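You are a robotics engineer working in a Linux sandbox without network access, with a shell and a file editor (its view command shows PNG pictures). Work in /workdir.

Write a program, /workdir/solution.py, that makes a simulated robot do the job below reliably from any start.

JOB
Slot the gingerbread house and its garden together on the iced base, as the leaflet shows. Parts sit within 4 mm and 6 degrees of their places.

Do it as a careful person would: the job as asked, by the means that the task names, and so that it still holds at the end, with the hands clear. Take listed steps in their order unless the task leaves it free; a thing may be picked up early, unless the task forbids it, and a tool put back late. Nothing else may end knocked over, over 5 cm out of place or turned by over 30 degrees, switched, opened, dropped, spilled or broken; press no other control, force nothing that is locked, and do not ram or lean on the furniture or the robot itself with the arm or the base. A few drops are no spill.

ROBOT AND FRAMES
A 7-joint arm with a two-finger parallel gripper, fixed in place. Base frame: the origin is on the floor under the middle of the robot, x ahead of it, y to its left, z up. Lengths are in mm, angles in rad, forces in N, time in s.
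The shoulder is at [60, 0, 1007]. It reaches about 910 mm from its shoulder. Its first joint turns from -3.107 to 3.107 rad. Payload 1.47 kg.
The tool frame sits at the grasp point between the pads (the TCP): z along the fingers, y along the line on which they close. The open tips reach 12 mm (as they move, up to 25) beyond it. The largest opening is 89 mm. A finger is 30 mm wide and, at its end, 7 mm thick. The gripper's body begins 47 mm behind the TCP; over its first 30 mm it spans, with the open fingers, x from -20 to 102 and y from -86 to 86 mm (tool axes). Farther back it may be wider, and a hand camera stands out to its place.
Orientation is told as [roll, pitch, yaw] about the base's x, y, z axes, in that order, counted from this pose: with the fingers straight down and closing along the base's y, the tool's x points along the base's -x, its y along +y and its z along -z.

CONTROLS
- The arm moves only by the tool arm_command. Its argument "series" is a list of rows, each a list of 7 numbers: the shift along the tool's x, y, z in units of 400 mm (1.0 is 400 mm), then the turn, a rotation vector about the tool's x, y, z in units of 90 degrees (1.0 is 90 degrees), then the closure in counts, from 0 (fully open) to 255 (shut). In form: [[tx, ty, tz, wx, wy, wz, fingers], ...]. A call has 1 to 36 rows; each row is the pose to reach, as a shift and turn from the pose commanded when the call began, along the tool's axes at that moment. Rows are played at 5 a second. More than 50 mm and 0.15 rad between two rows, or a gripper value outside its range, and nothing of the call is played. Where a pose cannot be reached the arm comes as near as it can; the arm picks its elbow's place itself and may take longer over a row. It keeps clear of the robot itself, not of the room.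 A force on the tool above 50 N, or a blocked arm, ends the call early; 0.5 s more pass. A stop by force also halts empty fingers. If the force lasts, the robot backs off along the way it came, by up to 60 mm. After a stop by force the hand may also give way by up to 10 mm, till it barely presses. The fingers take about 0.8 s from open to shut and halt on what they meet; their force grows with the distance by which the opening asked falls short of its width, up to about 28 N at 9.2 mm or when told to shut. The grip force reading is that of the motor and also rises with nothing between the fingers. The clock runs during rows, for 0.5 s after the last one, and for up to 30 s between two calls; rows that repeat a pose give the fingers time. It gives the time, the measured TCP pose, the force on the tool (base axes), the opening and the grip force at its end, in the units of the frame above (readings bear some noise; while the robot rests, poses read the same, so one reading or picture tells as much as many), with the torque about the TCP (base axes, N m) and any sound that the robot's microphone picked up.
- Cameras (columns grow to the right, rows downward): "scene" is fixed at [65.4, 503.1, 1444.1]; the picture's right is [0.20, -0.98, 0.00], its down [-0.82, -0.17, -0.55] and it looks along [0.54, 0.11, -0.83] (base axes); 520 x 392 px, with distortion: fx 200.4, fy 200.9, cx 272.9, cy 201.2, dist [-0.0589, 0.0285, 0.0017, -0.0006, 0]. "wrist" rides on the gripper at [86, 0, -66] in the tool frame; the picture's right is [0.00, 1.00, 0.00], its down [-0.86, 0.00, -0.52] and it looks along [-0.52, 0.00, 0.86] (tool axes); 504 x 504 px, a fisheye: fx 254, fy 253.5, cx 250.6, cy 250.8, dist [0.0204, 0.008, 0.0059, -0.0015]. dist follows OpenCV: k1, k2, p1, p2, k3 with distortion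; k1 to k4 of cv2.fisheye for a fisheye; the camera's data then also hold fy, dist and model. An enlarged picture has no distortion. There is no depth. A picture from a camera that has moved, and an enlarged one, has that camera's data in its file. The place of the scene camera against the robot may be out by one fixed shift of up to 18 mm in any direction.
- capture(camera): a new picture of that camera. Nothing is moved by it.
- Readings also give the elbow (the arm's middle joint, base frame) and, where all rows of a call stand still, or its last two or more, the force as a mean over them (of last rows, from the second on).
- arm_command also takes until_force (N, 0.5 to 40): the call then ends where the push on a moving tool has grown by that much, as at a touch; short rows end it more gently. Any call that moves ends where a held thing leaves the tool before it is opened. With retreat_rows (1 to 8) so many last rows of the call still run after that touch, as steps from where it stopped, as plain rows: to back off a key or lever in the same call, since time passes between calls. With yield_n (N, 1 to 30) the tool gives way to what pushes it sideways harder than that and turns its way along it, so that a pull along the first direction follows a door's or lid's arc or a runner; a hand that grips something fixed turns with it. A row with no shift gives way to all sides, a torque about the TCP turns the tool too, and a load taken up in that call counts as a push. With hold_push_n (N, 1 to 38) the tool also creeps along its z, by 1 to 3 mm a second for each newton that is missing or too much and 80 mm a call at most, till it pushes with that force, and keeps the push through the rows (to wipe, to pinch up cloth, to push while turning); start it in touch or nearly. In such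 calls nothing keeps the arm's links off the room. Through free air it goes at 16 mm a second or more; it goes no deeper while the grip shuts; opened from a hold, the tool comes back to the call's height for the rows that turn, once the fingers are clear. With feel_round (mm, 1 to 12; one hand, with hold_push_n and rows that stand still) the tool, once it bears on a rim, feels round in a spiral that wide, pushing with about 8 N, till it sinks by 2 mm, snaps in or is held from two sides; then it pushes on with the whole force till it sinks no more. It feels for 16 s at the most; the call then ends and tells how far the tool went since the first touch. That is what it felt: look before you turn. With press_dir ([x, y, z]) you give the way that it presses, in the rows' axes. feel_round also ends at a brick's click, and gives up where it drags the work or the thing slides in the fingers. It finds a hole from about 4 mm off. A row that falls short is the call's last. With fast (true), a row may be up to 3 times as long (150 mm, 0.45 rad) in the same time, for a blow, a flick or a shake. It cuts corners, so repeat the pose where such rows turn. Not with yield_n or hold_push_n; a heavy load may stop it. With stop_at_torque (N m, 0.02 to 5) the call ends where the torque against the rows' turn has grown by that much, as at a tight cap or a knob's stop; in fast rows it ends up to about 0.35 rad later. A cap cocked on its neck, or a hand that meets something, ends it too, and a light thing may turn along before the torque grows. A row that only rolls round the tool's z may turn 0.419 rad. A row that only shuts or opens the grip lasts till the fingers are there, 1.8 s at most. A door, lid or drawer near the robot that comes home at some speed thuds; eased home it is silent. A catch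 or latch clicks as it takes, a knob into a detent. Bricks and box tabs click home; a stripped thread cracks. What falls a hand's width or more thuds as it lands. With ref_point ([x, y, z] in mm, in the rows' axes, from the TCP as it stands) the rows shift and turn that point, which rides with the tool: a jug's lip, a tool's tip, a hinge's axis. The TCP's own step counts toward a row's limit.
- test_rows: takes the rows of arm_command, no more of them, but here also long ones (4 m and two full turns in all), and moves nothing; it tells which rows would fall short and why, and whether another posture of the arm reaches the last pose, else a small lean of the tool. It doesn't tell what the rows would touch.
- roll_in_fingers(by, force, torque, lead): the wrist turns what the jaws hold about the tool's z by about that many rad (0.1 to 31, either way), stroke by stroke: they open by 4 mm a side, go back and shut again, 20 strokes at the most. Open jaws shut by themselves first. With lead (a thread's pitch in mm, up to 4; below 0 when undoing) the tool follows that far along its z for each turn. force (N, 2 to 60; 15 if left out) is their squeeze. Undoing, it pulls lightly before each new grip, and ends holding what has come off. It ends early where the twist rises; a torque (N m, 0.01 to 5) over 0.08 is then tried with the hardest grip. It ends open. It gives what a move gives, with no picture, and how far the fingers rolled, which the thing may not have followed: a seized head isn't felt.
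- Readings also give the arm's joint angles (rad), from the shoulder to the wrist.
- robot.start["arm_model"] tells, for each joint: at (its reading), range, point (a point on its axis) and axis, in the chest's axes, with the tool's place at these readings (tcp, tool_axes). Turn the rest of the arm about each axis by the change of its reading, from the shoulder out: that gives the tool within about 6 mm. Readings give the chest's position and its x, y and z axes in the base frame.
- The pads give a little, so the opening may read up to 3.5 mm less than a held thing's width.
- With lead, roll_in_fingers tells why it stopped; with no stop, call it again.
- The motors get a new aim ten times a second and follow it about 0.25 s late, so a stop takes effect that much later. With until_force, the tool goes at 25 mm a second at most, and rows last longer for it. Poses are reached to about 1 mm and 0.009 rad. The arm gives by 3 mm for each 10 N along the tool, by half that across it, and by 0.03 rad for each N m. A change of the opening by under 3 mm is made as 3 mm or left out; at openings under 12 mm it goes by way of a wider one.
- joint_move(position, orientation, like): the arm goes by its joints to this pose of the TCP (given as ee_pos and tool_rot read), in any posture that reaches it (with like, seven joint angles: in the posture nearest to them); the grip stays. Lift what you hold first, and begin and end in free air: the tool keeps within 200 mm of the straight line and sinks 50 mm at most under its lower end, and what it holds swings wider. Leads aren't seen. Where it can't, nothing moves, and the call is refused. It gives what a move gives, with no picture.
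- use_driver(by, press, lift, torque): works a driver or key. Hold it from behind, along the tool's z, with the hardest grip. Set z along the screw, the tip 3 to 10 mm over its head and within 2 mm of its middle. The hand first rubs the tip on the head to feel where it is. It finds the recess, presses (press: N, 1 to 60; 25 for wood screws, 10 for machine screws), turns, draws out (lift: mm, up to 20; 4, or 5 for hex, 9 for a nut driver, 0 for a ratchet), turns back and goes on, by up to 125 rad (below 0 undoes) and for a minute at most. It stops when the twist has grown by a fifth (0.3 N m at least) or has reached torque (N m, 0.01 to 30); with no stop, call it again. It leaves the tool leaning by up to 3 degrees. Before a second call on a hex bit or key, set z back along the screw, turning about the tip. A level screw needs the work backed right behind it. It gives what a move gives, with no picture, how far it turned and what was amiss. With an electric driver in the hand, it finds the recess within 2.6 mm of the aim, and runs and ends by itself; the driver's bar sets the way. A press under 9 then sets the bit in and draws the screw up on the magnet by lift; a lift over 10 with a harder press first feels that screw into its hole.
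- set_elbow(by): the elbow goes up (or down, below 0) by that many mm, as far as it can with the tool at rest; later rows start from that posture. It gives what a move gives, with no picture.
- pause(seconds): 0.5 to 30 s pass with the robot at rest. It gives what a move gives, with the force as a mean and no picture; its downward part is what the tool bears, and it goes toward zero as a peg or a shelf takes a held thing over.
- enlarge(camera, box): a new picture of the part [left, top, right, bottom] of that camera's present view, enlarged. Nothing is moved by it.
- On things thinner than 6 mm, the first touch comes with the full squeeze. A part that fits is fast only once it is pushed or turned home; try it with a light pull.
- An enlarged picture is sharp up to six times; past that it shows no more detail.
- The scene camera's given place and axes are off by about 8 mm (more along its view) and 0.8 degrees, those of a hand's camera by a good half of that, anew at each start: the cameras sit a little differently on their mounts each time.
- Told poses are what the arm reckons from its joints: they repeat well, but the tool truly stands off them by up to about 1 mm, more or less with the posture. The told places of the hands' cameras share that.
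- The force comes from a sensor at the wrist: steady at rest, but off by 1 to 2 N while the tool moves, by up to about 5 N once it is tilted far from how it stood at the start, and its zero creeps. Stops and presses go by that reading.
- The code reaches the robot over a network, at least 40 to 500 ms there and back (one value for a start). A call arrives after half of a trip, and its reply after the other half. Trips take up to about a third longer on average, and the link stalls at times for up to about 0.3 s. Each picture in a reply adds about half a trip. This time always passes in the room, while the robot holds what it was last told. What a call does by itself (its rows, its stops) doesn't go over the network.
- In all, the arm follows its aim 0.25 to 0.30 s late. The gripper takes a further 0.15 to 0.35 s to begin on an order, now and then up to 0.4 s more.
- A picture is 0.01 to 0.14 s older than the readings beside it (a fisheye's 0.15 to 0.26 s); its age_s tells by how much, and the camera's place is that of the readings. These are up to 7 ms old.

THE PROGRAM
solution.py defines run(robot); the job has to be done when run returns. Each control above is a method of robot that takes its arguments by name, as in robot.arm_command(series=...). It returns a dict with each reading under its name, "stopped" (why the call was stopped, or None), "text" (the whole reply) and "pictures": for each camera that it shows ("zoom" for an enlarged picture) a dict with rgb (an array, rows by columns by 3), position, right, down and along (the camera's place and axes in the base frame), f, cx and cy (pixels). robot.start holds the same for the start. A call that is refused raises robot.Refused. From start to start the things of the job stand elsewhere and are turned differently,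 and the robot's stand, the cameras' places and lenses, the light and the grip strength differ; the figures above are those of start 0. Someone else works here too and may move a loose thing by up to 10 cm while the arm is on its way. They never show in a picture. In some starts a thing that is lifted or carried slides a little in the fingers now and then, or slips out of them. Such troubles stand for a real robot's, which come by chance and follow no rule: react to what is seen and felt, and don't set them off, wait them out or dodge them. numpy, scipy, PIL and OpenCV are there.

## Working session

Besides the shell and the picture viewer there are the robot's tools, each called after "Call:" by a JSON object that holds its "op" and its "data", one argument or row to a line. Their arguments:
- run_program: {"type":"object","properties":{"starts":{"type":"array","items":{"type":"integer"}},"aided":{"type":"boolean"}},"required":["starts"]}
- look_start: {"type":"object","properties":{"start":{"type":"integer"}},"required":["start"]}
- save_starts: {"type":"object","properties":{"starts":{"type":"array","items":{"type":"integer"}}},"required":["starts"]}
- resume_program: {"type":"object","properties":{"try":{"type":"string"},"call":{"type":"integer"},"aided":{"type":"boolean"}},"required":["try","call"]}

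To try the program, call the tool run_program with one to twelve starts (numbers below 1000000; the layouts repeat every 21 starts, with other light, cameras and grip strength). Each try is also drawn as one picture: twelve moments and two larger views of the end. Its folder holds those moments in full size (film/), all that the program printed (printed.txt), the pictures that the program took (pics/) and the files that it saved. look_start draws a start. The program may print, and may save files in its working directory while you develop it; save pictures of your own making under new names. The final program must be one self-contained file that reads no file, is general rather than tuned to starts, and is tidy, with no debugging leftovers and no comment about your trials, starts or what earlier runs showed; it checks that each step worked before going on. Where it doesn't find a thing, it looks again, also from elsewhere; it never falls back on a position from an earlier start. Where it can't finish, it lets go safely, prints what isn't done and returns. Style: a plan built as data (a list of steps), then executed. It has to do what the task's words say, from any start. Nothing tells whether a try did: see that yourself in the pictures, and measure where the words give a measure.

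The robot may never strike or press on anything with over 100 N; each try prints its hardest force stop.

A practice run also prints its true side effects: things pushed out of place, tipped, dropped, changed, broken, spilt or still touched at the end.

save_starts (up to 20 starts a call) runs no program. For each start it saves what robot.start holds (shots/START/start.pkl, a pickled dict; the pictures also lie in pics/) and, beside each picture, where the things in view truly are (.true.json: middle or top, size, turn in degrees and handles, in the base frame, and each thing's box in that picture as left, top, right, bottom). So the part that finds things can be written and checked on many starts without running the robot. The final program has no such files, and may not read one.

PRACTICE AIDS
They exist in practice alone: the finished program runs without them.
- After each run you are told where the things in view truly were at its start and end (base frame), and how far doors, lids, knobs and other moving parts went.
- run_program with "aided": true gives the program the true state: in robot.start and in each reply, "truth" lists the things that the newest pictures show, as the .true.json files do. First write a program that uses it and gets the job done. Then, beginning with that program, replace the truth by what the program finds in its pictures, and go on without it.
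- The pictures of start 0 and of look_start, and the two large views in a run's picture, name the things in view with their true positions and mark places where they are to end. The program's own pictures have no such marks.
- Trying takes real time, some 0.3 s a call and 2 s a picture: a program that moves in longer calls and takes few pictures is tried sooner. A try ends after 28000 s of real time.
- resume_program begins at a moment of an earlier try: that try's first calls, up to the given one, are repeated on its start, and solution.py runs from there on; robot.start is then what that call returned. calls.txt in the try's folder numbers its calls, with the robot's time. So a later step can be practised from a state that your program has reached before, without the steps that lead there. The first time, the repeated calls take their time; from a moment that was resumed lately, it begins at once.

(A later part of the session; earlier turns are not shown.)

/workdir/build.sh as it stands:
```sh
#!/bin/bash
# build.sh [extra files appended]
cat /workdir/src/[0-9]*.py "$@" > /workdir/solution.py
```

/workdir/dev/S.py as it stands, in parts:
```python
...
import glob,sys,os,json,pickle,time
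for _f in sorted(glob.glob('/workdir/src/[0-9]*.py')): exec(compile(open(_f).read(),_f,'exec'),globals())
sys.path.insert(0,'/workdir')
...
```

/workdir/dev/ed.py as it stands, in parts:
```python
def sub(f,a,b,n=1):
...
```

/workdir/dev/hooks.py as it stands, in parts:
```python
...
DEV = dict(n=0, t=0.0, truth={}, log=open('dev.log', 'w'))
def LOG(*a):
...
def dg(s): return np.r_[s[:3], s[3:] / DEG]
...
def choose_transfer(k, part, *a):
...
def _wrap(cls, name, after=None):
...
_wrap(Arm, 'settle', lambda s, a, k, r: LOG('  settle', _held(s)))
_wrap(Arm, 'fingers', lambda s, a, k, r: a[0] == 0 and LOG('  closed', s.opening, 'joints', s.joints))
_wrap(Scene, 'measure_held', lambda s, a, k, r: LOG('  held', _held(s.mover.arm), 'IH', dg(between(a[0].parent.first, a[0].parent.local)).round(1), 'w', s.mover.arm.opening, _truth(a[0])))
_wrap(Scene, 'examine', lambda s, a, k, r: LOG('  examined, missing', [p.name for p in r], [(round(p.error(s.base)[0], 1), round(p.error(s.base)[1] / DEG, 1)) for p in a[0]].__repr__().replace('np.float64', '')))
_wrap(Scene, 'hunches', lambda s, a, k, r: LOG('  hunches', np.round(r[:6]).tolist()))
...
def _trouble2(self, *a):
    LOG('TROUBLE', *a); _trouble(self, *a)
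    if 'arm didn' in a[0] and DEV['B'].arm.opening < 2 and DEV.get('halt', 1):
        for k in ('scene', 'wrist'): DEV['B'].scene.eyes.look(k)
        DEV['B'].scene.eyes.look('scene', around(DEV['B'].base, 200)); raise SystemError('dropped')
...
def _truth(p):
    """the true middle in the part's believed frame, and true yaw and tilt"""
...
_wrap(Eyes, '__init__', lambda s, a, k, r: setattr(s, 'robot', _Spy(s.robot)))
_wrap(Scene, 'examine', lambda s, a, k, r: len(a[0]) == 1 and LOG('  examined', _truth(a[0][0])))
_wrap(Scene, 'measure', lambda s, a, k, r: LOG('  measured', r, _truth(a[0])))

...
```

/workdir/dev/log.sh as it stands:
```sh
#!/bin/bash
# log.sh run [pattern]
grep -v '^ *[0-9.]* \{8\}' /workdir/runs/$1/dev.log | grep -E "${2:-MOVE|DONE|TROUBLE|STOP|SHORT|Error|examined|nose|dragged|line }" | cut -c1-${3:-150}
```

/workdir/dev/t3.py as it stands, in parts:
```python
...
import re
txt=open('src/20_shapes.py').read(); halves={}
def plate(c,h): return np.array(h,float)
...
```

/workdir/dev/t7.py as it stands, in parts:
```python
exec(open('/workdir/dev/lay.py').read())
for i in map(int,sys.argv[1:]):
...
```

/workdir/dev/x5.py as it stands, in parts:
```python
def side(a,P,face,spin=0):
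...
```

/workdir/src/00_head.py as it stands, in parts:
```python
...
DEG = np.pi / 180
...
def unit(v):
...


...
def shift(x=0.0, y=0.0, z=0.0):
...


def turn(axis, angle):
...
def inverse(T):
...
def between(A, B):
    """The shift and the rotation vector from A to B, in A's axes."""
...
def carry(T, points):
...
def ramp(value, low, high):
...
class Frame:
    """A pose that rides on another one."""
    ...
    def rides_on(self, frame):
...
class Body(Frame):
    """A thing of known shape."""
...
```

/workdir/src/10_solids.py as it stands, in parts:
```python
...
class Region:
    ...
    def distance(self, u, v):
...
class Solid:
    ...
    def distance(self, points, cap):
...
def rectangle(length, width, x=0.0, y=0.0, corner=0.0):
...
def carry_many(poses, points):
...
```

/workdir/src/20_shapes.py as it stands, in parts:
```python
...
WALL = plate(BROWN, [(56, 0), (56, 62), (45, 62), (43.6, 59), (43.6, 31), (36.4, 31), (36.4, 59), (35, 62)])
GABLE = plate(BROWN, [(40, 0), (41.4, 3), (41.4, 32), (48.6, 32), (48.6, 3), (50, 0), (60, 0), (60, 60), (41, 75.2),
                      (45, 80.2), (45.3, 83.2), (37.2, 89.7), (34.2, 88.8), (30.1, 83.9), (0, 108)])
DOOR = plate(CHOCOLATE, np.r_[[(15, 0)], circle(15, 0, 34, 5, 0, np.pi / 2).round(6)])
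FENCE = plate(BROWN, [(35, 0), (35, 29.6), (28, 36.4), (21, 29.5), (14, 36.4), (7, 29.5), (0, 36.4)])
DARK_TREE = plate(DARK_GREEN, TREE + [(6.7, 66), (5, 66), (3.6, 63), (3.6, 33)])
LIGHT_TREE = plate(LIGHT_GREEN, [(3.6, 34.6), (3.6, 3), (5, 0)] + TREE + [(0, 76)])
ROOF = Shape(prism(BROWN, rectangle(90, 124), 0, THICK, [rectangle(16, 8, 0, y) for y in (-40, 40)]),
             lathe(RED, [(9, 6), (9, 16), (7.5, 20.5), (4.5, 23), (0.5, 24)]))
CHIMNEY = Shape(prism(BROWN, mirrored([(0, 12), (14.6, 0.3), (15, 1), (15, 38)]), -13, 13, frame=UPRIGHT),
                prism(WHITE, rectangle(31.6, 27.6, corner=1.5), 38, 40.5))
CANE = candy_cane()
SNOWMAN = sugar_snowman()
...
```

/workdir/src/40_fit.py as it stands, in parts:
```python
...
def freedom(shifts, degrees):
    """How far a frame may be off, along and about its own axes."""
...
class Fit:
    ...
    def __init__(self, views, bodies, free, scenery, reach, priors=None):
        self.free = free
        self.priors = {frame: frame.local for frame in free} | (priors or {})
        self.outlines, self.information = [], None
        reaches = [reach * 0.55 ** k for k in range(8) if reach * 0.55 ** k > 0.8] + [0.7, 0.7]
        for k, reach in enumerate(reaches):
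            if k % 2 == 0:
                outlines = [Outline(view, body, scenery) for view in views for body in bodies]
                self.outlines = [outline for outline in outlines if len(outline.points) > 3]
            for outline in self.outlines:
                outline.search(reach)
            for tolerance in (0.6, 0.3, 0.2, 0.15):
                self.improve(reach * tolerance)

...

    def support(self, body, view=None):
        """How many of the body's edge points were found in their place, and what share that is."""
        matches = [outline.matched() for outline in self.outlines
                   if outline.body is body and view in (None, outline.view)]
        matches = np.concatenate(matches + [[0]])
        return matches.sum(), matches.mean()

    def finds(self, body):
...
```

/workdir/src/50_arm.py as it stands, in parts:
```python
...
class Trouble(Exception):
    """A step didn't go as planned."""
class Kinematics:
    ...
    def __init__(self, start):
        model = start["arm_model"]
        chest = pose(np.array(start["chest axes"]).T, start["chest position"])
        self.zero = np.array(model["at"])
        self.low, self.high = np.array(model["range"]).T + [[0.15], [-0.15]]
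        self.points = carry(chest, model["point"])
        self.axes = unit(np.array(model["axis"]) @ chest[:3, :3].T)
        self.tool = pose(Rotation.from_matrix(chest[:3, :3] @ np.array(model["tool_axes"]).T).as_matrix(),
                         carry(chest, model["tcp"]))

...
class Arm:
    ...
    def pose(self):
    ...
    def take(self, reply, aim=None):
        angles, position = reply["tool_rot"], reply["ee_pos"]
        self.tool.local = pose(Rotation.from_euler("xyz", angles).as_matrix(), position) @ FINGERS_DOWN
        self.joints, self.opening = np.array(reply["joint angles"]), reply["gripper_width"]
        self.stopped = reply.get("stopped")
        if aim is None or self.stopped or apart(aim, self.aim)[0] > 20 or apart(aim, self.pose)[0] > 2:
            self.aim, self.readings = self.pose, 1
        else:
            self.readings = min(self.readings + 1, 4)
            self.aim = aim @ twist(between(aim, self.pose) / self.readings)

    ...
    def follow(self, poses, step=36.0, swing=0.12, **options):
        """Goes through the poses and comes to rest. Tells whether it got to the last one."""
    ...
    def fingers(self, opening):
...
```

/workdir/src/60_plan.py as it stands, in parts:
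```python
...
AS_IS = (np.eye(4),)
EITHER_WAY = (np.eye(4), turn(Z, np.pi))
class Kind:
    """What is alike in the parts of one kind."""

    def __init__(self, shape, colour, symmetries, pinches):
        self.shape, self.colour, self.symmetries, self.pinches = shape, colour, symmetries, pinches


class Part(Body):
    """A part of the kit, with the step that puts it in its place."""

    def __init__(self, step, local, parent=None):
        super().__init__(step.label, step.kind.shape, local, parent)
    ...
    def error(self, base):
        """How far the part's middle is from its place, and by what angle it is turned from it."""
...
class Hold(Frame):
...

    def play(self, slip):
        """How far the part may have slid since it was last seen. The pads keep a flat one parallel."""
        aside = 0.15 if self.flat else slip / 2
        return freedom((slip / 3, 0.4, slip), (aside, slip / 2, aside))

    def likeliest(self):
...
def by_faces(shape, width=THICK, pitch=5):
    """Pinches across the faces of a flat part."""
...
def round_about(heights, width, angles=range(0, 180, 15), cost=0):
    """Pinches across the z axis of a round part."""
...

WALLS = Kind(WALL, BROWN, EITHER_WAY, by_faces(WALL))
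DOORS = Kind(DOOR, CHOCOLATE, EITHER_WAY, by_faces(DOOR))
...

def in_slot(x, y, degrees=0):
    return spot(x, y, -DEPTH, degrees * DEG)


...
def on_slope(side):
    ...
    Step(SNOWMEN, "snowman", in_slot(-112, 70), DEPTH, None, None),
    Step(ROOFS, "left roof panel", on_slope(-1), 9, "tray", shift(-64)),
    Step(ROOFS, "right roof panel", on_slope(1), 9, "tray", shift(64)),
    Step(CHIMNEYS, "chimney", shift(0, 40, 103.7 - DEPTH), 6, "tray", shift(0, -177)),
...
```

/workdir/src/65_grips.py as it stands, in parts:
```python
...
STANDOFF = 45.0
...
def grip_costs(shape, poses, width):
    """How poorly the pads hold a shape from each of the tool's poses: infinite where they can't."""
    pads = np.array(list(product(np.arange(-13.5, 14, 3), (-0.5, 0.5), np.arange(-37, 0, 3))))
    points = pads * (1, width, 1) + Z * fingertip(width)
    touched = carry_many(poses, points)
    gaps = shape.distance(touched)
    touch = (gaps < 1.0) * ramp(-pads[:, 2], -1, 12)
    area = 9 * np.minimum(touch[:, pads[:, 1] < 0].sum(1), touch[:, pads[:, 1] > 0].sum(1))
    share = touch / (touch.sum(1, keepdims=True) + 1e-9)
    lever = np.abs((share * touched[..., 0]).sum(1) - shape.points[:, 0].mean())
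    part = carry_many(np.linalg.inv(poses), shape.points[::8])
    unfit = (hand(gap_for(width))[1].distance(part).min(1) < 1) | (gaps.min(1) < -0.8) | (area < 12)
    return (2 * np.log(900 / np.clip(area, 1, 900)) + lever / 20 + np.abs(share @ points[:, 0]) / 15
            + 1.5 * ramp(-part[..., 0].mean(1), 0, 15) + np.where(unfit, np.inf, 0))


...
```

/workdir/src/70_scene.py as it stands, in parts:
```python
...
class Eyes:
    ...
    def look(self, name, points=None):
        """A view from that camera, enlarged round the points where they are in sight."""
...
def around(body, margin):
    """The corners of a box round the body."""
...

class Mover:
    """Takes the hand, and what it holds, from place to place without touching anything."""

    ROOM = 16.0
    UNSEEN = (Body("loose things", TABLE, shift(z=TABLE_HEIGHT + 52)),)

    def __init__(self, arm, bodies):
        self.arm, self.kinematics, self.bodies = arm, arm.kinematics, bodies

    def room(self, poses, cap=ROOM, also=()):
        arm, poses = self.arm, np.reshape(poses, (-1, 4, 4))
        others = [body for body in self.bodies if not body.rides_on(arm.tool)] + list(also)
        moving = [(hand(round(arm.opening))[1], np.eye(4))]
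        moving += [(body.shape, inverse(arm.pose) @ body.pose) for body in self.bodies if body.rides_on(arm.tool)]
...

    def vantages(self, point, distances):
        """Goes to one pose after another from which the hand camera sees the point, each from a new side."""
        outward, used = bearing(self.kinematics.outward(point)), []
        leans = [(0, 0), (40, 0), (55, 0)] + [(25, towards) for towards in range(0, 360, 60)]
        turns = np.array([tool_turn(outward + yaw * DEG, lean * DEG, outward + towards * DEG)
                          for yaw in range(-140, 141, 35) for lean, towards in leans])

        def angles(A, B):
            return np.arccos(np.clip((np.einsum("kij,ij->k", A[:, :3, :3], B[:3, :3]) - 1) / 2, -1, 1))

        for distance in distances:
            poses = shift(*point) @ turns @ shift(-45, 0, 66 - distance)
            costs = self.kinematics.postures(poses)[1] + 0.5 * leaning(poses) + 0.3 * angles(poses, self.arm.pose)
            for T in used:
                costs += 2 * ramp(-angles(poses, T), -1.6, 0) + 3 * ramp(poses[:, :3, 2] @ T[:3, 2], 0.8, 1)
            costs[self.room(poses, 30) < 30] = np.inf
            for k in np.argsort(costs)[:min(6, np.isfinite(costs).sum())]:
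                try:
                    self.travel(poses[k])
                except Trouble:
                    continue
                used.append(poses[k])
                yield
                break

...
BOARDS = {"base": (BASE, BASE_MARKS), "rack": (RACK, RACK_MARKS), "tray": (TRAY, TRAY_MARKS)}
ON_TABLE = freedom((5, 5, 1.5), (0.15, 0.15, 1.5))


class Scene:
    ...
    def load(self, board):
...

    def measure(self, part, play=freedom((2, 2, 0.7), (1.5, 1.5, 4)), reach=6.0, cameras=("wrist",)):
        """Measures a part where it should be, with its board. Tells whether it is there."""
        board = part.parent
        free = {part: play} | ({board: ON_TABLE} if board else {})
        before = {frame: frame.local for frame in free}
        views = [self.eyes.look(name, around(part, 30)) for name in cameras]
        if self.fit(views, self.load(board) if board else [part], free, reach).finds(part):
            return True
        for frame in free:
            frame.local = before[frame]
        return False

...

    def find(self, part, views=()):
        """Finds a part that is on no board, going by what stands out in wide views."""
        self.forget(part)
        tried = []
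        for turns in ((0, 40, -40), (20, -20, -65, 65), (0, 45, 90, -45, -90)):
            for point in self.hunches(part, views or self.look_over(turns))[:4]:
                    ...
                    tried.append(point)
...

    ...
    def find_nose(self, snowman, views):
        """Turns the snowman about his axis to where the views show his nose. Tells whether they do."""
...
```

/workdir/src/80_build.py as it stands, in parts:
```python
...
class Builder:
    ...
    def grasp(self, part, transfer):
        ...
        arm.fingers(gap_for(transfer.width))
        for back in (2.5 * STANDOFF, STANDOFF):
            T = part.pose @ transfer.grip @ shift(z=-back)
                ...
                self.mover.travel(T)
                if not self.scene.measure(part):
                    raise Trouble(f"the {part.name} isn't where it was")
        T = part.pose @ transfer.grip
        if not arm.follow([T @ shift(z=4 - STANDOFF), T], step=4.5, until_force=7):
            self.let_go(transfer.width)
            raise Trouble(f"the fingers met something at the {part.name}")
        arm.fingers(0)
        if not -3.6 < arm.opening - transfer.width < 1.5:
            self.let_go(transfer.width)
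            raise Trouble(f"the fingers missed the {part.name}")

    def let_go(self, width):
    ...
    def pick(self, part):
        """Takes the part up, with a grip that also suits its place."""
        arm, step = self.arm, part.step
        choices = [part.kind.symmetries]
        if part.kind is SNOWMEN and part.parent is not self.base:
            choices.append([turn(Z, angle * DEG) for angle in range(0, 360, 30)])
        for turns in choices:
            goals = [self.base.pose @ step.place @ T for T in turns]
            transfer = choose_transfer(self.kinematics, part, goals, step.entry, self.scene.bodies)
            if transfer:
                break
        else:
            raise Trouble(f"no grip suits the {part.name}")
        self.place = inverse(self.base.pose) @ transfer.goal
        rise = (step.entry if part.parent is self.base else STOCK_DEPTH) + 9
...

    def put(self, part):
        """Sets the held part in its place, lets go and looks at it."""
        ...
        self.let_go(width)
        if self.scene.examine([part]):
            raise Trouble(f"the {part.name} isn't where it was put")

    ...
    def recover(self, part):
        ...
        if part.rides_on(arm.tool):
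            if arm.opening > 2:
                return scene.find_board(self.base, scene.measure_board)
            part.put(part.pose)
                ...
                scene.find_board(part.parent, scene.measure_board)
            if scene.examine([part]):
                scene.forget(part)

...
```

```bash
cd /workdir && cat > /tmp/e1.py <<'EOF'
import sys; sys.path.insert(0,'/workdir/dev')
from ed import sub
f='20_shapes.py'
sub(f,'''(60, 0), (60, 60), (41, 75.2),
                      (45, 80.2), (45.3, 83.2), (37.2, 89.7), (34.2, 88.8), (30.1, 83.9), (0, 108)])''','''(60, 0), (60, 60), (40.7, 75.5),
                      (45, 80.9), (45.8, 84.2), (38, 90.5), (34.9, 89), (30.5, 83.6), (0, 108)])''')
sub(f,'rectangle(16, 8, 0, y)','rectangle(16, 8.4, 0, y)')
sub(f,'rectangle(31.6, 27.6, corner=1.5)','rectangle(31.2, 27.2, corner=1.5)')
f='50_arm.py'
sub(f,'''[[0.15], [-0.15]]
''','''[[0.15], [-0.15]]
        self.low[0], self.high[0] = -2.3, 2.3
''')
sub(f,'''        self.stopped = reply.get("stopped")
''','''        self.stopped, self.holds = reply.get("stopped"), reply["grip_force"] > 1 and self.opening > 3
''')
f='40_fit.py'
sub(f,'''        self.free = free
        self.priors = {frame: frame.local for frame in free} | (priors or {})
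''','''        self.free, self.before = free, {frame: frame.local for frame in free}
        self.priors = self.before | (priors or {})
''')
sub(f,'''    def support(self, body, view=None):''','''    def undo(self):
        for frame, local in self.before.items():
            frame.local = local

    def support(self, body, view=None):''')
f='60_plan.py'
sub(f,'''    """What is alike in the parts of one kind."""

    def __init__(self, shape, colour, symmetries, pinches):
        self.shape, self.colour, self.symmetries, self.pinches = shape, colour, symmetries, pinches
''','''    """What is alike in the parts of one kind.

    Gingerbread dents, so the fingers are told to close only by the squeeze past a part's width.
    The wobble is by how many degrees a part can turn about its own axes where it stands.
    """

    def __init__(self, shape, symmetries, pinches, squeeze=4.6, wobble=(4, 0.05, 2)):
        self.shape, self.symmetries, self.pinches, self.squeeze = shape, symmetries, pinches, squeeze
        self.play = freedom((2, 2, 0.05), wobble)
''')
sub(f,'''    def play(self, slip):
        """How far the part may have slid since it was last seen. The pads keep a flat one parallel."""
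        aside = 0.15 if self.flat else slip / 2
        return freedom((slip / 3, 0.4, slip), (aside, slip / 2, aside))
''','''    def play(self, slid):
        """How far the part may be off in the fingers. The pads keep a flat one parallel."""
        aside = 0.15 if self.flat else 2
        return freedom((1.5, 0.4, 4 if slid else 0.02), (aside, 2 if slid or not self.flat else 0.02, aside))
''')
s=open('/workdir/src/'+f).read()
a=s.index('WALLS = Kind('); b=s.index('def in_slot')
s=s[:a]+'''WALLS = Kind(WALL, EITHER_WAY, by_faces(WALL))
DOORS = Kind(DOOR, EITHER_WAY, by_faces(DOOR))
GABLES = Kind(GABLE, EITHER_WAY, by_faces(GABLE))
SNOWMEN = Kind(SNOWMAN, AS_IS, round_about([38], 22.6, range(-30, 31, 15)) + round_about([16.5], 30), 4, 0.3)
ROOFS = Kind(ROOF, EITHER_WAY, round_about([13], 18, [0]), 2.4, (0.05, 0.05, 4))
CHIMNEYS = Kind(CHIMNEY, EITHER_WAY, round_about([30], 31.2, [0]) + round_about([30], 27.2, [90]), 3, (0.05, 0.05, 4))
DARK_TREES = Kind(DARK_TREE, EITHER_WAY, by_faces(DARK_TREE))
LIGHT_TREES = Kind(LIGHT_TREE, EITHER_WAY, by_faces(LIGHT_TREE))
CANES = Kind(CANE, AS_IS, by_faces(CANE, 8), 4, (3, 3, 10))
FENCES = Kind(FENCE, EITHER_WAY, by_faces(FENCE))


'''+s[b:]
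s=s.replace('on_slope(-1), 9,','on_slope(-1), 10,').replace('on_slope(1), 9,','on_slope(1), 10,')
open('/workdir/src/'+f,'w').write(s)
sub('65_grips.py','gaps.min(1) < -0.8','gaps.min(1) < -0.6')

f='70_scene.py'
sub(f,'''class Mover:
''','''def side_in_sight(part, lenses, bodies):
    """How much of a part's side can be seen from each of the lenses' places."""
    points = carry(part.pose, part.shape.points[::len(part.shape.points) // 24 + 1])
    sights = unit(lenses[:, None] - points)
    rays = points[:, None] + sights[:, :, None] * np.arange(5, 125, 5)[:, None]
    size = part.shape.high - part.shape.low
    seen = np.abs(sights @ part.pose[:3, :2]) @ unit(size[1::-1])
    for body in bodies:
        if body is not part and body.shape.distance(carry(inverse(body.pose), points), 90).min() < 90:
            seen *= body.shape.distance(carry(inverse(body.pose), rays), 1).min(-1) > 0
    return seen.mean(1)


class Mover:
''')
sub(f,'''    ROOM = 16.0
''','''    ROOM = 16.0
    LENS = np.array([86.0, 0.0, -66.0])
''')
sub(f,'''    def vantages(self, point, distances):
        """Goes to one pose after another from which the hand camera sees the point, each from a new side."""
''','''    def vantages(self, point, distances, part=None):
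        """Goes to one pose after another from which the hand camera sees the point, each from a new side.

        With a part, it prefers poses that show the part's side.
        """
''')
sub(f,'''for lean, towards in leans])

''','''for lean, towards in leans])
        sights = unit([(-0.18, 0, 1)] + ([(-0.3, -0.8, 1), (-0.3, 0.8, 1)] if part else []))

''')
sub(f,'''            poses = shift(*point) @ turns @ shift(-45, 0, 66 - distance)
''','''            poses = np.concatenate([shift(*point) @ turns @ shift(*-self.LENS - distance * sight) for sight in sights])
            lenses = carry_many(poses, self.LENS[None])[:, 0]
''')
sub(f,'''            for T in used:
                costs += 2 * ramp(-angles(poses, T), -1.6, 0) + 3 * ramp(poses[:, :3, 2] @ T[:3, 2], 0.8, 1)
''','''            for T, lens in used:
                costs += 2 * ramp(-angles(poses, T), -1.6, 0) + 3 * ramp(unit(lenses - point) @ unit(lens - point), 0.8, 1)
            if part:
                costs -= 7 * side_in_sight(part, lenses, self.bodies)
''')
sub(f,'used.append(poses[k])','used.append((poses[k], lenses[k]))')
sub(f,'''ON_TABLE = freedom((5, 5, 1.5), (0.15, 0.15, 1.5))
''','''ON_TABLE = freedom((5, 5, 0.03), (0.03, 0.03, 1.5))
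UNDER_HAND = freedom((5, 5, 1), (0.15, 0.15, 1.5))
''')
s=open('/workdir/src/'+f).read()
a=s.index('    def measure(self, part'); b=s.index('    def find(self, part')
s=s[:a]+'''    def measure(self, part, reach):
        """Measures a part where it should be, with its board. Tells whether it is there."""
        board, view = part.parent, self.eyes.look("wrist", around(part, 30))
        if board:
            fit = self.fit([view], self.load(board), {part: part.kind.play, board: ON_TABLE}, reach)
        else:
            part.put(part.pose, Frame(shift(*part.position)))
            fit = self.fit([view], [part], {part.parent: ON_TABLE}, reach)
        found = fit.finds(part)
        if not found:
            fit.undo()
        part.put(part.pose, board)
        return found

    def measure_held(self, part, least_slip=None):
        """Measures how the part lies in the fingers and how the base lies under it. Tells whether the base is there.

        The hand camera judges heights poorly. So the part is taken to sit as deep in the fingers as it
        did, unless both cameras together show that it has slid by more than least_slip.
        """
        goal, hold = Body("", part.shape, self.base.pose @ part.step.place), part.parent
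        near = [body for body in self.load(self.base)[1:] if np.linalg.norm(body.position - goal.position) < 110]
        view = self.eyes.look("wrist", np.r_[around(part, 8), around(goal, 20)])

        def fitted(views, slid, reach):
            free = {self.base: UNDER_HAND, hold: hold.play(slid)} | {body: freedom(0.5, 0.3) for body in near}
            return self.fit(views, [self.base, part] + near, free, reach, {hold: hold.likeliest()})

        if least_slip:
            fit = fitted([view, self.eyes.look("scene", around(goal, 70))], True, 8)
            slip = between(fit.before[hold], hold.local)
            if not fit.finds(part) or max(abs(slip[2]), 90 * abs(slip[4])) < least_slip:
                hold.local = fit.before[hold]
        fit = fitted([view], False, 5)
        return any(fit.finds(body) for body in [self.base] + near)

    def examine(self, part, from_here=False):
        """Measures a part from two sides. Tells whether it is about where it should be."""
        points, board = around(part, 25), part.parent
        views = [self.eyes.look("wrist", points)] if from_here else []
        for _ in self.mover.vantages(points.mean(0), [200] * (2 - len(views)), part):
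            views.append(self.eyes.look("wrist", points))
        free = {part: freedom(2, 4)}
        if board:
            free |= {board: ON_TABLE} | {view.carrier: freedom(0.5, 0.12) for view in views}
        fit = self.fit(views, self.load(board) if board else [part], free, 6)
        if not fit.finds(part):
            fit.undo()
            return False
        if part.kind is SNOWMEN:
            self.find_nose(part, views)
        return True

'''+s[b:]
open('/workdir/src/'+f,'w').write(s)

f='80_build.py'
sub(f,'''        for back in (2.5 * STANDOFF, STANDOFF):''','''        for back, reach in ((2.5 * STANDOFF, 10), (STANDOFF, 6)):''')
sub(f,'self.scene.measure(part):','self.scene.measure(part, reach):')
sub(f,'''until_force=7):
            self.let_go(transfer.width)
            raise Trouble(f"the fingers met something at the {part.name}")
        arm.fingers(0)
        if not -3.6 < arm.opening - transfer.width < 1.5:
''','''until_force=4.5):
            self.let_go(transfer.width)
            raise Trouble(f"the fingers met something at the {part.name}")
        lean = np.arctan2(*part.pose[2, 1:3])
        if transfer.width < 10 and DEG < abs(lean) < 12 * DEG:
            part.local = part.local @ shift(z=5) @ turn(X, -lean) @ shift(z=-5)
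            arm.follow([part.pose @ transfer.grip], step=3, swing=0.04, until_force=4.5)
        arm.fingers(transfer.width - part.kind.squeeze)
        if not arm.holds or abs(arm.opening - transfer.width) > 2.5:
''')
sub(f,'''        choices = [part.kind.symmetries]
        if part.kind is SNOWMEN and part.parent is not self.base:
            choices.append([turn(Z, angle * DEG) for angle in range(0, 360, 30)])
        for turns in choices:
            goals = [self.base.pose @ step.place @ T for T in turns]
            transfer = choose_transfer(self.kinematics, part, goals, step.entry, self.scene.bodies)
            if transfer:
                break
        else:
            raise Trouble(f"no grip suits the {part.name}")
''','''        def best(turns):
            goals = [self.base.pose @ step.place @ T for T in turns]
            return choose_transfer(self.kinematics, part, goals, step.entry, self.scene.bodies)

        transfer = best(part.kind.symmetries)
        if part.kind is SNOWMEN and part.parent is not self.base:
            askew = best([turn(Z, angle * DEG) for angle in range(30, 360, 30)])
            if askew and (not transfer or askew.cost + 4 < transfer.cost):
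                transfer = askew
        if not transfer:
            raise Trouble(f"no grip suits the {part.name}")
''')
sub(f,'''        arm, step = self.arm, part.step
''','''        arm, step = self.arm, part.step

''')
sub(f,'''        if self.scene.examine([part]):
            raise''','''        if not self.scene.examine(part, from_here=True):
            raise''')
sub(f,'''            if arm.opening > 2:
''','''            if arm.holds:
''')
sub(f,'''            if scene.examine([part]):
''','''            if not scene.examine(part):
''')
EOF
python3 /tmp/e1.py && python3 - <<'EOF'
f='/workdir/dev/hooks.py'; s=open(f).read()
def r(a,b):
    global s
    assert s.count(a)==1,a; s=s.replace(a,b)
r("a[0] == 0 and LOG('  closed', s.opening, 'joints', s.joints)","s.holds and LOG('  closed', s.opening, 'F', DEV['reply']['grip_force'], 'joints', s.joints)")
r("""LOG('  examined, missing', [p.name for p in r], [(round(p.error(s.base)[0], 1), round(p.error(s.base)[1] / DEG, 1)) for p in a[0]].__repr__().replace('np.float64', '')))""","""LOG('  examined', r, min((dg(between(s.base.pose @ a[0].step.place @ y, a[0].pose)) for y in a[0].kind.symmetries), key=lambda s: abs(s[3:]).max()).round(1), _truth(a[0])))""")
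r("""_wrap(Scene, 'examine', lambda s, a, k, r: len(a[0]) == 1 and LOG('  examined', _truth(a[0][0])))
""","")
r("DEV['B'].arm.opening < 2 and","not DEV['B'].arm.holds and any(p.rides_on(DEV['B'].arm.tool) for p in DEV['B'].scene.parts) and")
open(f,'w').write(s)
EOF
grep -n "\.colour" src/[5-8]*; python3 - <<'EOF'
exec(open('/workdir/dev/S.py').read())
T=turn(X,0.1); print(np.arctan2(*T[2,1:3]))
EOF
python3 dev/t7.py 2
```

```text
0.09999999999999999
start 2
   left side wall [14.  0. 65.] x [ 0.9  0.  -0.3] lean 20 20 cost 2.7 r=701 3.5s
   right side wall [21.  0. 61.] x [ 0.9  0.  -0.5] lean 30 30 cost 4.1 r=780 1.6s
   door [ 0.  0. 42.] x [-1.  0.  0.] lean 0 0 cost 0.4 r=608 0.6s
   back gable [ 1.  0. 64.] x [ 0.9  0.  -0.5] lean 30 30 cost 2.4 r=752 3.3s
   front gable [30.  0. 79.] x [ 0.6  0.  -0.8] lean 50 50 cost 9.6 r=826 0.2s
   snowman [ 0.  0. 51.] x [-0.5  0.9  0. ] lean 0 0 cost 4.8 r=641 4.4s
   left roof panel [ 0. -5. 33.] x [0. 1. 0.] lean 0 39 cost 7.7 r=610 0.3s
   right roof panel [ 0. -5. 33.] x [0. 1. 0.] lean 0 39 cost 7.7 r=662 0.1s
   chimney [ 0.  0. 34.] x [0. 1. 0.] lean 0 0 cost 0.2 r=477 0.4s
   left dark tree half [ 2.  0. 45.] x [ 1.   0.  -0.2] lean 10 10 cost 0.4 r=714 1.0s
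   right dark tree half [ 4.  0. 50.] x [ 0.9  0.  -0.3] lean 20 20 cost 2.1 r=760 0.1s
   left light tree half [25.  0. 51.] x [-1.  0.  0.] lean 0 0 cost 5.0 r=670 2.3s
   right light tree half [-25.   0.  51.] x [1. 0. 0.] lean 0 0 cost 5.0 r=632 1.4s
   left candy cane [12.  0. 72.] x [-1.   0.   0.2] lean 10 10 cost 3.9 r=493 2.5s
   right candy cane [12.  0. 72.] x [-1.   0.   0.2] lean 10 10 cost 3.9 r=516 0.4s
   left fence [ 0.  0. 42.] x [1. 0. 0.] lean 0 0 cost 1.7 r=603 0.8s
   right fence [ 0.  0. 42.] x [1. 0. 0.] lean 0 0 cost 2.1 r=694 0.1s
```

```bash
cd /workdir && ./build.sh dev/_state.py dev/hooks.py dev/x12.py && python3 -m pyflakes solution.py 2>&1 | head; python3 -c "import ast;ast.parse(open('solution.py').read())" && grep -c "least_slip" solution.py
```

```text
python3.13: No module named pyflakes
4
```

Call:
{"op": "resume_program", "data": {
  "try": "016_start2",
  "call": 44,
  "aided": true
}}

```text
start 2: the program ran to its end; ended at 928 s after 479 calls; force stops 0; side effects: none; picture: runs/019_start2/film.png
truly, at the start (base frame, mm): iced house base middle [410.0, 432.0, 750.0], turned 137.0 degrees; gingerbread side wall middle [157.0, 773.0, 780.0], turned -48.0 degrees; gingerbread gable middle [202.0, 814.0, 803.0], turned -48.0 degrees; dark tree half middle [90.0, 758.0, 782.0], turned -48.0 degrees; light tree half middle [180.0, 659.0, 787.0], turned -48.0 degrees; gingerbread fence middle [68.0, 693.0, 767.0], turned -48.0 degrees; gingerbread roof panel middle [605.0, 274.0, 772.0], turned -45.0 degrees; candy cane middle [510.0, 209.0, 782.0], turned -45.0 degrees; gingerbread side wall middle [246.0, 675.0, 780.0], turned -48.0 degrees; gingerbread gable middle [290.0, 716.0, 803.0], turned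 -48.0 degrees; dark tree half middle [134.0, 709.0, 782.0], turned -48.0 degrees; light tree half middle [224.0, 610.0, 787.0], turned -48.0 degrees; gingerbread fence middle [157.0, 595.0, 767.0], turned -48.0 degrees; gingerbread roof panel middle [696.0, 184.0, 772.0], turned -45.0 degrees; candy cane middle [552.0, 167.0, 782.0], turned -45.0 degrees; chocolate door middle [72.0, 607.0, 773.0], turned -48.0 degrees
truly, at the end (base frame, mm): iced house base middle [408.0, 428.0, 750.0], turned 137.0 degrees; gingerbread side wall middle [154.0, 741.0, 780.0], turned -58.0 degrees; gingerbread gable middle [204.0, 774.0, 803.0], turned -58.0 degrees; dark tree half middle [85.0, 738.0, 782.0], turned -58.0 degrees; light tree half middle [156.0, 625.0, 787.0], turned -58.0 degrees; gingerbread fence middle [52.0, 677.0, 767.0], turned -58.0 degrees; gingerbread roof panel middle [605.0, 274.0, 772.0], turned -45.0 degrees; gingerbread side wall middle [416.0, 366.0, 783.0], turned 47.0 degrees; gingerbread gable middle [269.0, 659.0, 803.0], turned -58.0 degrees; dark tree half middle [120.0, 682.0, 782.0], turned -58.0 degrees; light tree half middle [192.0, 569.0, 787.0], turned -57.0 degrees; gingerbread fence middle [123.0, 565.0, 767.0], turned -59.0 degrees; gingerbread roof panel middle [696.0, 184.0, 772.0], turned -45.0 degrees; candy cane middle [552.0, 167.0, 782.0], turned -45.0 degrees; chocolate door middle [431.0, 423.0, 777.0], turned 137.0 degrees; sugar snowman middle [773.0, 76.0, 754.0], turned -98.0 degrees
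```

```bash
cd /workdir; dev/log.sh 019_start2 "TRIAL|RESULT|again|examined|TROUBLE|Error|closed|SOUND" 230 | sed 's/np.float64//g; s/  */ /g'
```

```text
 116.3 closed 5.5 F 10.3 joints [1.04 0.64 0.23 1.7 0.25 0.62 2.03]
 123.6 TRIAL left side wall plain 0 0 0
 134.7 RESULT lower [ 0.68 0.54 -0.36 0.27 0.02 0.06] TRUE [0.4 0.4 0.4] yaw -0.2 tilt 0
 141.1 examined True [ 0. 0.9 -1.2 0.8 -0.2 -0.1] TRUE [ 0.2 -0.3 0.9] yaw -0.1 tilt 0
 154.7 closed 5.5 F 10.5 joints [ 0.48 0.4 0.34 2.06 -0.19 0.71 0.12]
 156.8 TRIAL left side wall feel 2.2 0 0
 164.5 RESULT lower [ 1.66 -0.21 7.66 -0.37 -0.06 -0. ] TRUE [2.2 0.2 1.6] yaw 0.0 tilt 1
 177.3 STOP stopped in row 3: it sank and bears again, or is held from two sides; [-0.6, 0.1, 1.2] w 5.5
 177.3 RESULT feel 12.8s [ 5.6 -0.5 -3.44 0.72 -0.11 0.63] [-0.6, 0.1, 1.2] TRUE [0.9 0.3 8.6] yaw 0.4 tilt 5 stopped in row 3: it sank and bears again, or is held from two sides; the commanded pose is now the measured one |
 184.0 examined True [ 6.9 -0.3 3.6 -0. -5. 0.3] TRUE [ 1.1 -0.2 1. ] yaw 0.5 tilt 5
 196.3 closed 5.5 F 10.2 joints [ 0.45 0.36 0.36 2.13 -0.19 0.59 0.11]
 198.3 TRIAL left side wall shuffle 2.2 0 0
 206.1 RESULT lower [ 2.13 -0.24 7.48 0.19 -0.06 0.07] TRUE [1.3 0.5 0.9] yaw -0.2 tilt 1
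 210.2 RESULT shuffle 4.1s [ 2.17 -0.02 2.78 0.19 -0.17 0.19] [-1.7, 0.2, 2.5] TRUE [ 0.4 -0.3 1.6] yaw -0.2 tilt 5 None | []
 217.2 examined True [ 4. 0.6 3.5 1. -4.9 0.1] TRUE [ 0.9 -0.4 1.2] yaw -0.2 tilt 5
 229.7 closed 5.5 F 10.2 joints [ 0.46 0.35 0.35 2.14 -0.23 0.6 0.14]
 231.8 TRIAL left side wall feel 0 1.6 0
 241.6 RESULT lower [ 0.31 1.18 -0.92 0.03 -0.25 -0.01] TRUE [ 1.3 -0.1 1. ] yaw -0.1 tilt 0
 253.5 STOP stopped in row 3: it sank and bears again, or is held from two sides; [1.1, 1.4, 0.3] w 5.5
 253.5 RESULT feel 11.9s [-0.88 1.26 -5.13 -0.72 0.15 -0.41] [1.1, 1.4, 0.3] TRUE [1.5 0.1 5. ] yaw 0.3 tilt 1 stopped in row 3: it sank and bears again, or is held from two sides; the commanded pose is now the measured one | 
 260.3 examined True [-0.8 0.5 -1.2 -0. -0.1 0. ] TRUE [ 0.4 -0.2 0.8] yaw -0.0 tilt 0
 272.8 closed 5.5 F 10.5 joints [ 0.46 0.42 0.35 2.06 -0.2 0.69 0.13]
 274.9 TRIAL left side wall scrub 0 1.6 0
 284.4 RESULT lower [ 0.34 1.09 -0.89 0.05 -0.07 0.27] TRUE [1.3 0.2 1.4] yaw -0.1 tilt 0
 291.9 RESULT scrub 7.5s [ 0.01 0.18 -3.59 -0.07 -0.24 0.16] [-0.5, -0.6, 3.4] TRUE [1.1 0.2 3.9] yaw -0.0 tilt 0 None | []
 298.7 examined True [-1. -0.4 -1.3 0. -0.2 -0. ] TRUE [0.8 0.3 0.9] yaw 0.1 tilt 0
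 312.6 closed 5.5 F 10.0 joints [ 0.46 0.4 0.36 2.06 -0.2 0.7 0.14]
 314.7 TRIAL left side wall feel -2 -1.5 0
 322.1 RESULT lower [-2.01 -1.45 7.62 0.22 0.19 0.19] TRUE [1.2 0.7 1.6] yaw 0.1 tilt 0
 331.5 STOP stopped in row 3: it sank and bears again, or is held from two sides; [-0.6, 0.4, 0.6] w 5.5
 331.5 RESULT feel 9.4s [ 1.05 -0.19 -6.88 0.1 -0.03 0.19] [-0.6, 0.4, 0.6] TRUE [ 0.2 -0.2 7.2] yaw 0.1 tilt 0 stopped in row 3: it sank and bears again, or is held from two sides; the commanded pose is now the measured one
 338.2 examined True [ 0.5 0.6 -1.1 0.9 -0.1 0.1] TRUE [ 0.7 -0.4 0.8] yaw 0.0 tilt 0
 352.0 closed 5.5 F 10.6 joints [ 0.47 0.4 0.35 2.06 -0.21 0.71 0.14]
 354.1 TRIAL left side wall scrub -2 -1.5 0
 361.7 RESULT lower [-2.35 -1.4 7.9 0.07 0.19 0.05] TRUE [0.8 0. 1.3] yaw 0.1 tilt 0
 369.2 RESULT scrub 7.5s [-1.18 -0.54 -2.81 0.24 -0.32 0.17] [-2.0, 1.3, 5.1] TRUE [ 1.8 -0.1 3.1] yaw 0.0 tilt 0 None | []
 376.4 examined True [-0.6 1.2 -1.2 1.6 -0.1 -0. ] TRUE [ 0.2 -0.5 0.8] yaw 0.1 tilt 0
 390.2 closed 5.5 F 10.6 joints [ 0.47 0.4 0.35 2.06 -0.2 0.71 0.13]
 392.3 TRIAL left side wall shuffle -2.2 0 0
 399.1 RESULT lower [-1.75 -0.09 11.72 0.11 0.06 0.17] TRUE [ 0.3 -0.4 -2.6] yaw 0.1 tilt 0
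 403.2 RESULT shuffle 4.1s [-2.01 0.64 7.32 0.11 0.06 0.17] [-0.1, 0.3, -0.1] TRUE [ 0.1 -0.4 -1.3] yaw 0.1 tilt 4 None | []
 412.6 again [-0.18 0.17 -1. -0.13 0.17 -0.04] TRUE [1.4 0.5 1.3] yaw 0.3 tilt 0
 419.4 examined True [-0.3 0.1 -1.2 0.4 -0.1 -0.1] TRUE [0.7 0.4 0.8] yaw 0.3 tilt 0
 433.1 closed 5.5 F 10.2 joints [ 0.48 0.4 0.34 2.06 -0.2 0.71 0.14]
 435.1 TRIAL left side wall feel 0 0 1.0
 444.7 RESULT lower [-0.08 0.76 -1.62 0.01 0.03 0.83] TRUE [ 1.8 -0.2 1.4] yaw 0.5 tilt 0
 456.3 STOP stopped in row 3: it sank and bears again, or is held from two sides; [-0.7, -0.3, 0.5] w 5.5
 456.3 RESULT feel 11.6s [ 0.81 0.56 -5.31 -0.74 0.72 0.15] [-0.7, -0.3, 0.5] TRUE [1.2 0. 5.5] yaw 0.2 tilt 1 stopped in row 3: it sank and bears again, or is held from two sides; the commanded pose is now the measured one 
 463.1 examined True [ 0.4 -0.1 -1.2 -0.2 -0.1 0.2] TRUE [ 0.2 -0.1 0.8] yaw 0.0 tilt 0
 475.4 closed 5.5 F 10.0 joints [ 0.47 0.41 0.35 2.06 -0.2 0.7 0.13]
 477.5 TRIAL left side wall scrub 0 0 1.0
 486.9 RESULT lower [ 0.18 0.69 -1. 0.21 0.04 1.12] TRUE [ 1.6 -0. 1. ] yaw 0.3 tilt 0
 494.4 RESULT scrub 7.5s [-0.19 0.27 -3.2 0.27 0.05 1.01] [-1.6, 0.3, 3.8] TRUE [0.3 0.3 3.5] yaw 0.3 tilt 0 None | []
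 501.7 examined True [-0.8 0.6 -1.3 0.5 -0.2 0.4] TRUE [ 0.1 -0.2 0.9] yaw -0.3 tilt 0
 514.1 closed 5.5 F 10.5 joints [ 0.46 0.4 0.36 2.06 -0.2 0.72 0.12]
 543.0 closed 5.9 F 10.9 joints [ 1.13 0.71 0.57 1.67 -0.46 0.9 -0.25]
 553.9 TRIAL door plain 0 0 0
 559.6 RESULT lower [-0.36 0.12 8.99 0.1 0.13 0. ] TRUE [ 1.2 -0.3 -0.7] yaw 0.2 tilt 0
 575.1 STOP stopped in row 3: it sank and bears again, or is held from two sides; [0.0, -0.2, 1.2] w 5.9
 575.1 again [-1.27 -0.96 -4.57 -1.05 0.06 -0.19] TRUE [ 0.4 -0.3 4.6] yaw 0.4 tilt 1
 581.2 examined True [-0.1 -0.8 -0.8 -0.7 0.1 -1.1] TRUE [0.2 1. 1. ] yaw 1.4 tilt 0
 591.9 closed 5.9 F 10.1 joints [ 1.04 0.55 -0.17 1.82 0.13 0.79 1.55]
 594.0 TRIAL door feel 2.2 0 0
 601.6 RESULT lower [ 2.37 0.09 8.39 -0.02 -0.09 0.01] TRUE [-0.3 -0.7 -0.1] yaw 0.3 tilt 0
 610.2 STOP stopped in row 3: it sank and bears again, or is held from two sides; [-0.6, -0.3, 2.0] w 5.9
 610.2 RESULT feel 8.6s [ 1.46 -0.75 2.49 0.15 -0.43 0.07] [-0.6, -0.3, 2.0] TRUE [-1.5 -0.5 4.5] yaw 0.2 tilt 6 stopped in row 3: it sank and bears again, or is held from two sides; the commanded pose is now the measured on
 616.2 examined True [-0.8 0.8 -0.6 1.3 -2.6 0.9] TRUE [-2.4 -0.6 3.9] yaw -0.5 tilt 19
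 626.9 closed 5.9 F 10.6 joints [ 1.02 0.55 -0.18 1.82 0.2 0.8 1.48]
 628.9 TRIAL door shuffle 2.2 0 0
 638.1 RESULT lower [ 1.96 -0.19 1.18 0.11 0.3 -0.03] TRUE [ 1.1 -0.5 4.8] yaw 0.2 tilt 17
 642.2 RESULT shuffle 4.1s [ 2.04 0.22 -0.02 -0. 0.3 -0.03] [-0.3, 0.0, 0.7] TRUE [ 0.4 -0.2 5. ] yaw 0.2 tilt 19 None | []
 648.5 examined False [ 0. 0. 0. -0. 0. -0.] TRUE [-18.4 -0.3 -0.1] yaw 0.2 tilt 76
 659.5 closed 5.9 F 10.8 joints [ 1.07 0.56 -0.21 1.81 0.16 0.8 1.55]
 661.5 TRIAL door feel 0 1.6 0
 670.1 RESULT lower [-0.07 1.02 3.91 -0.13 -0.24 0.31] TRUE [-18.8 -0.8 0.4] yaw -0.1 tilt 76
 673.7 STOP stopped in row 3: it sank and bears again, or is held from two sides; [-0.5, 0.8, 1.6] w 5.9
 673.7 RESULT feel 3.6s [-1.03 0.41 -2.19 0.1 -0.01 0.02] [-0.5, 0.8, 1.6] TRUE [-17.8 -0.2 2.1] yaw -0.7 tilt 74 stopped in row 3: it sank and bears again, or is held from two sides; the commanded pose is now the measure
 680.0 examined False [0. 0. 0. 0. 0. 0.] TRUE [-20.1 0.6 0. ] yaw 0.2 tilt 80
 692.1 closed 5.9 F 10.6 joints [ 1.08 0.55 -0.22 1.83 0.16 0.78 1.56]
 694.2 TRIAL door scrub 0 1.6 0
 703.0 RESULT lower [-0.19 1.38 2.27 -0.08 0.12 -0.05] TRUE [-20.1 -0.4 0.6] yaw -0.6 tilt 81
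 710.5 RESULT scrub 7.5s [-0.53 0.66 -2.03 -0.31 0.18 -0.05] [0.9, 2.6, 2.0] TRUE [-20.5 -0.5 1.8] yaw 2.3 tilt 82 None | []
 716.5 examined False [ 0. 0. 0. -0. 0. -0.] TRUE [-20.2 -0.1 -0.2] yaw 0.2 tilt 83
 728.9 closed 5.9 F 11.2 joints [ 1.09 0.55 -0.22 1.84 0.16 0.77 1.54]
 731.0 TRIAL door feel -2 -1.5 0
 739.0 RESULT lower [-1.28 -1.77 4.43 0.11 -0.11 -0. ] TRUE [-20.6 -0.2 -0.2] yaw -1.8 tilt 83
 748.2 STOP stopped in row 3: it sank and bears again, or is held from two sides; [-0.2, 0.6, 1.5] w 5.9
 748.2 RESULT feel 9.2s [ 0.52 0.72 -4.66 0.17 1.32 -0.58] [-0.2, 0.6, 1.5] TRUE [-18.7 -0. 4.5] yaw -0.1 tilt 74 stopped in row 3: it sank and bears again, or is held from two sides; the commanded pose is now the measure
 754.5 examined False [ 0. 0. 0. -0. -0. -0.] TRUE [-20.2 1. -1.1] yaw 0.2 tilt 85
 767.0 closed 5.9 F 10.7 joints [ 1.1 0.54 -0.24 1.85 0.17 0.76 1.55]
 769.1 TRIAL door scrub -2 -1.5 0
 776.9 RESULT lower [-1.2 -1.08 6.55 0.27 0.16 0.1 ] TRUE [-19.5 -0.7 -0.6] yaw 27.1 tilt 91
 784.4 RESULT scrub 7.5s [-3.13 -1.22 -1.45 0.1 -0.02 -0.07] [-1.3, -2.4, 1.5] TRUE [-15.2 -0.1 0.8] yaw -3.6 tilt 84 None | []
 790.8 examined False [ 0. 0. 0. 0. -0. 0.] TRUE [-19.9 -0.9 -1.1] yaw 0.2 tilt 90
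 802.9 closed 5.9 F 10.8 joints [ 1.11 0.55 -0.24 1.84 0.18 0.77 1.55]
 805.0 TRIAL door shuffle -2.2 0 0
 814.5 RESULT lower [-1.34 0. -1.77 0.05 -0.11 0.1 ] TRUE [-19.9 -0.7 2.7] yaw -0.8 tilt 80
 818.7 RESULT shuffle 4.2s [-1.29 0.42 -2.57 0.06 -0.16 0.1 ] [-2.9, 1.3, 3.1] TRUE [-19.5 -0.4 2.6] yaw -0.8 tilt 79 None | []
 825.1 examined False [ 0. 0. 0. -0. 0. 0.] TRUE [-20.6 0.3 -0.3] yaw 0.2 tilt 79
 837.2 closed 5.9 F 11.3 joints [ 1.1 0.55 -0.24 1.83 0.18 0.78 1.54]
 839.3 TRIAL door feel 0 0 1.0
 848.3 RESULT lower [ 0.35 -0.63 1.09 -0.23 0.17 1.28] TRUE [-21.1 -0.8 0.8] yaw 0.1 tilt 79
 857.7 STOP stopped in row 3: it sank and bears again, or is held from two sides; [-0.2, 3.2, 0.4] w 5.9
 857.7 RESULT feel 9.4s [-0.46 0.49 -5.61 -0.34 0.69 0.07] [-0.2, 3.2, 0.4] TRUE [-18.4 -0.6 6.6] yaw 1.2 tilt 68 stopped in row 3: it sank and bears again, or is held from two sides; the commanded pose is now the measured
 864.2 examined False [ 0. 0. 0. -0. -0. -0.] TRUE [-20. 0.5 1. ] yaw 0.2 tilt 77
 876.5 closed 5.9 F 10.7 joints [ 1.11 0.55 -0.24 1.85 0.18 0.77 1.54]
 878.6 TRIAL door scrub 0 0 1.0
 887.9 RESULT lower [ 0.61 -0.37 -1.22 -0.11 -0.11 1.09] TRUE [-20.8 -0.1 1. ] yaw -0.7 tilt 77
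 895.5 RESULT scrub 7.6s [-0.53 -0.19 -2.62 0. 0. 0.91] [-0.8, 0.5, 0.3] TRUE [-19.5 -1.1 3.6] yaw -0.6 tilt 73 None | []
 901.7 examined False [ 0. 0. 0. 0. -0. -0.] TRUE [-20.3 -0.5 -0.2] yaw 0.3 tilt 79
 914.0 closed 5.9 F 10.3 joints [ 1.11 0.55 -0.24 1.84 0.18 0.78 1.52]
```

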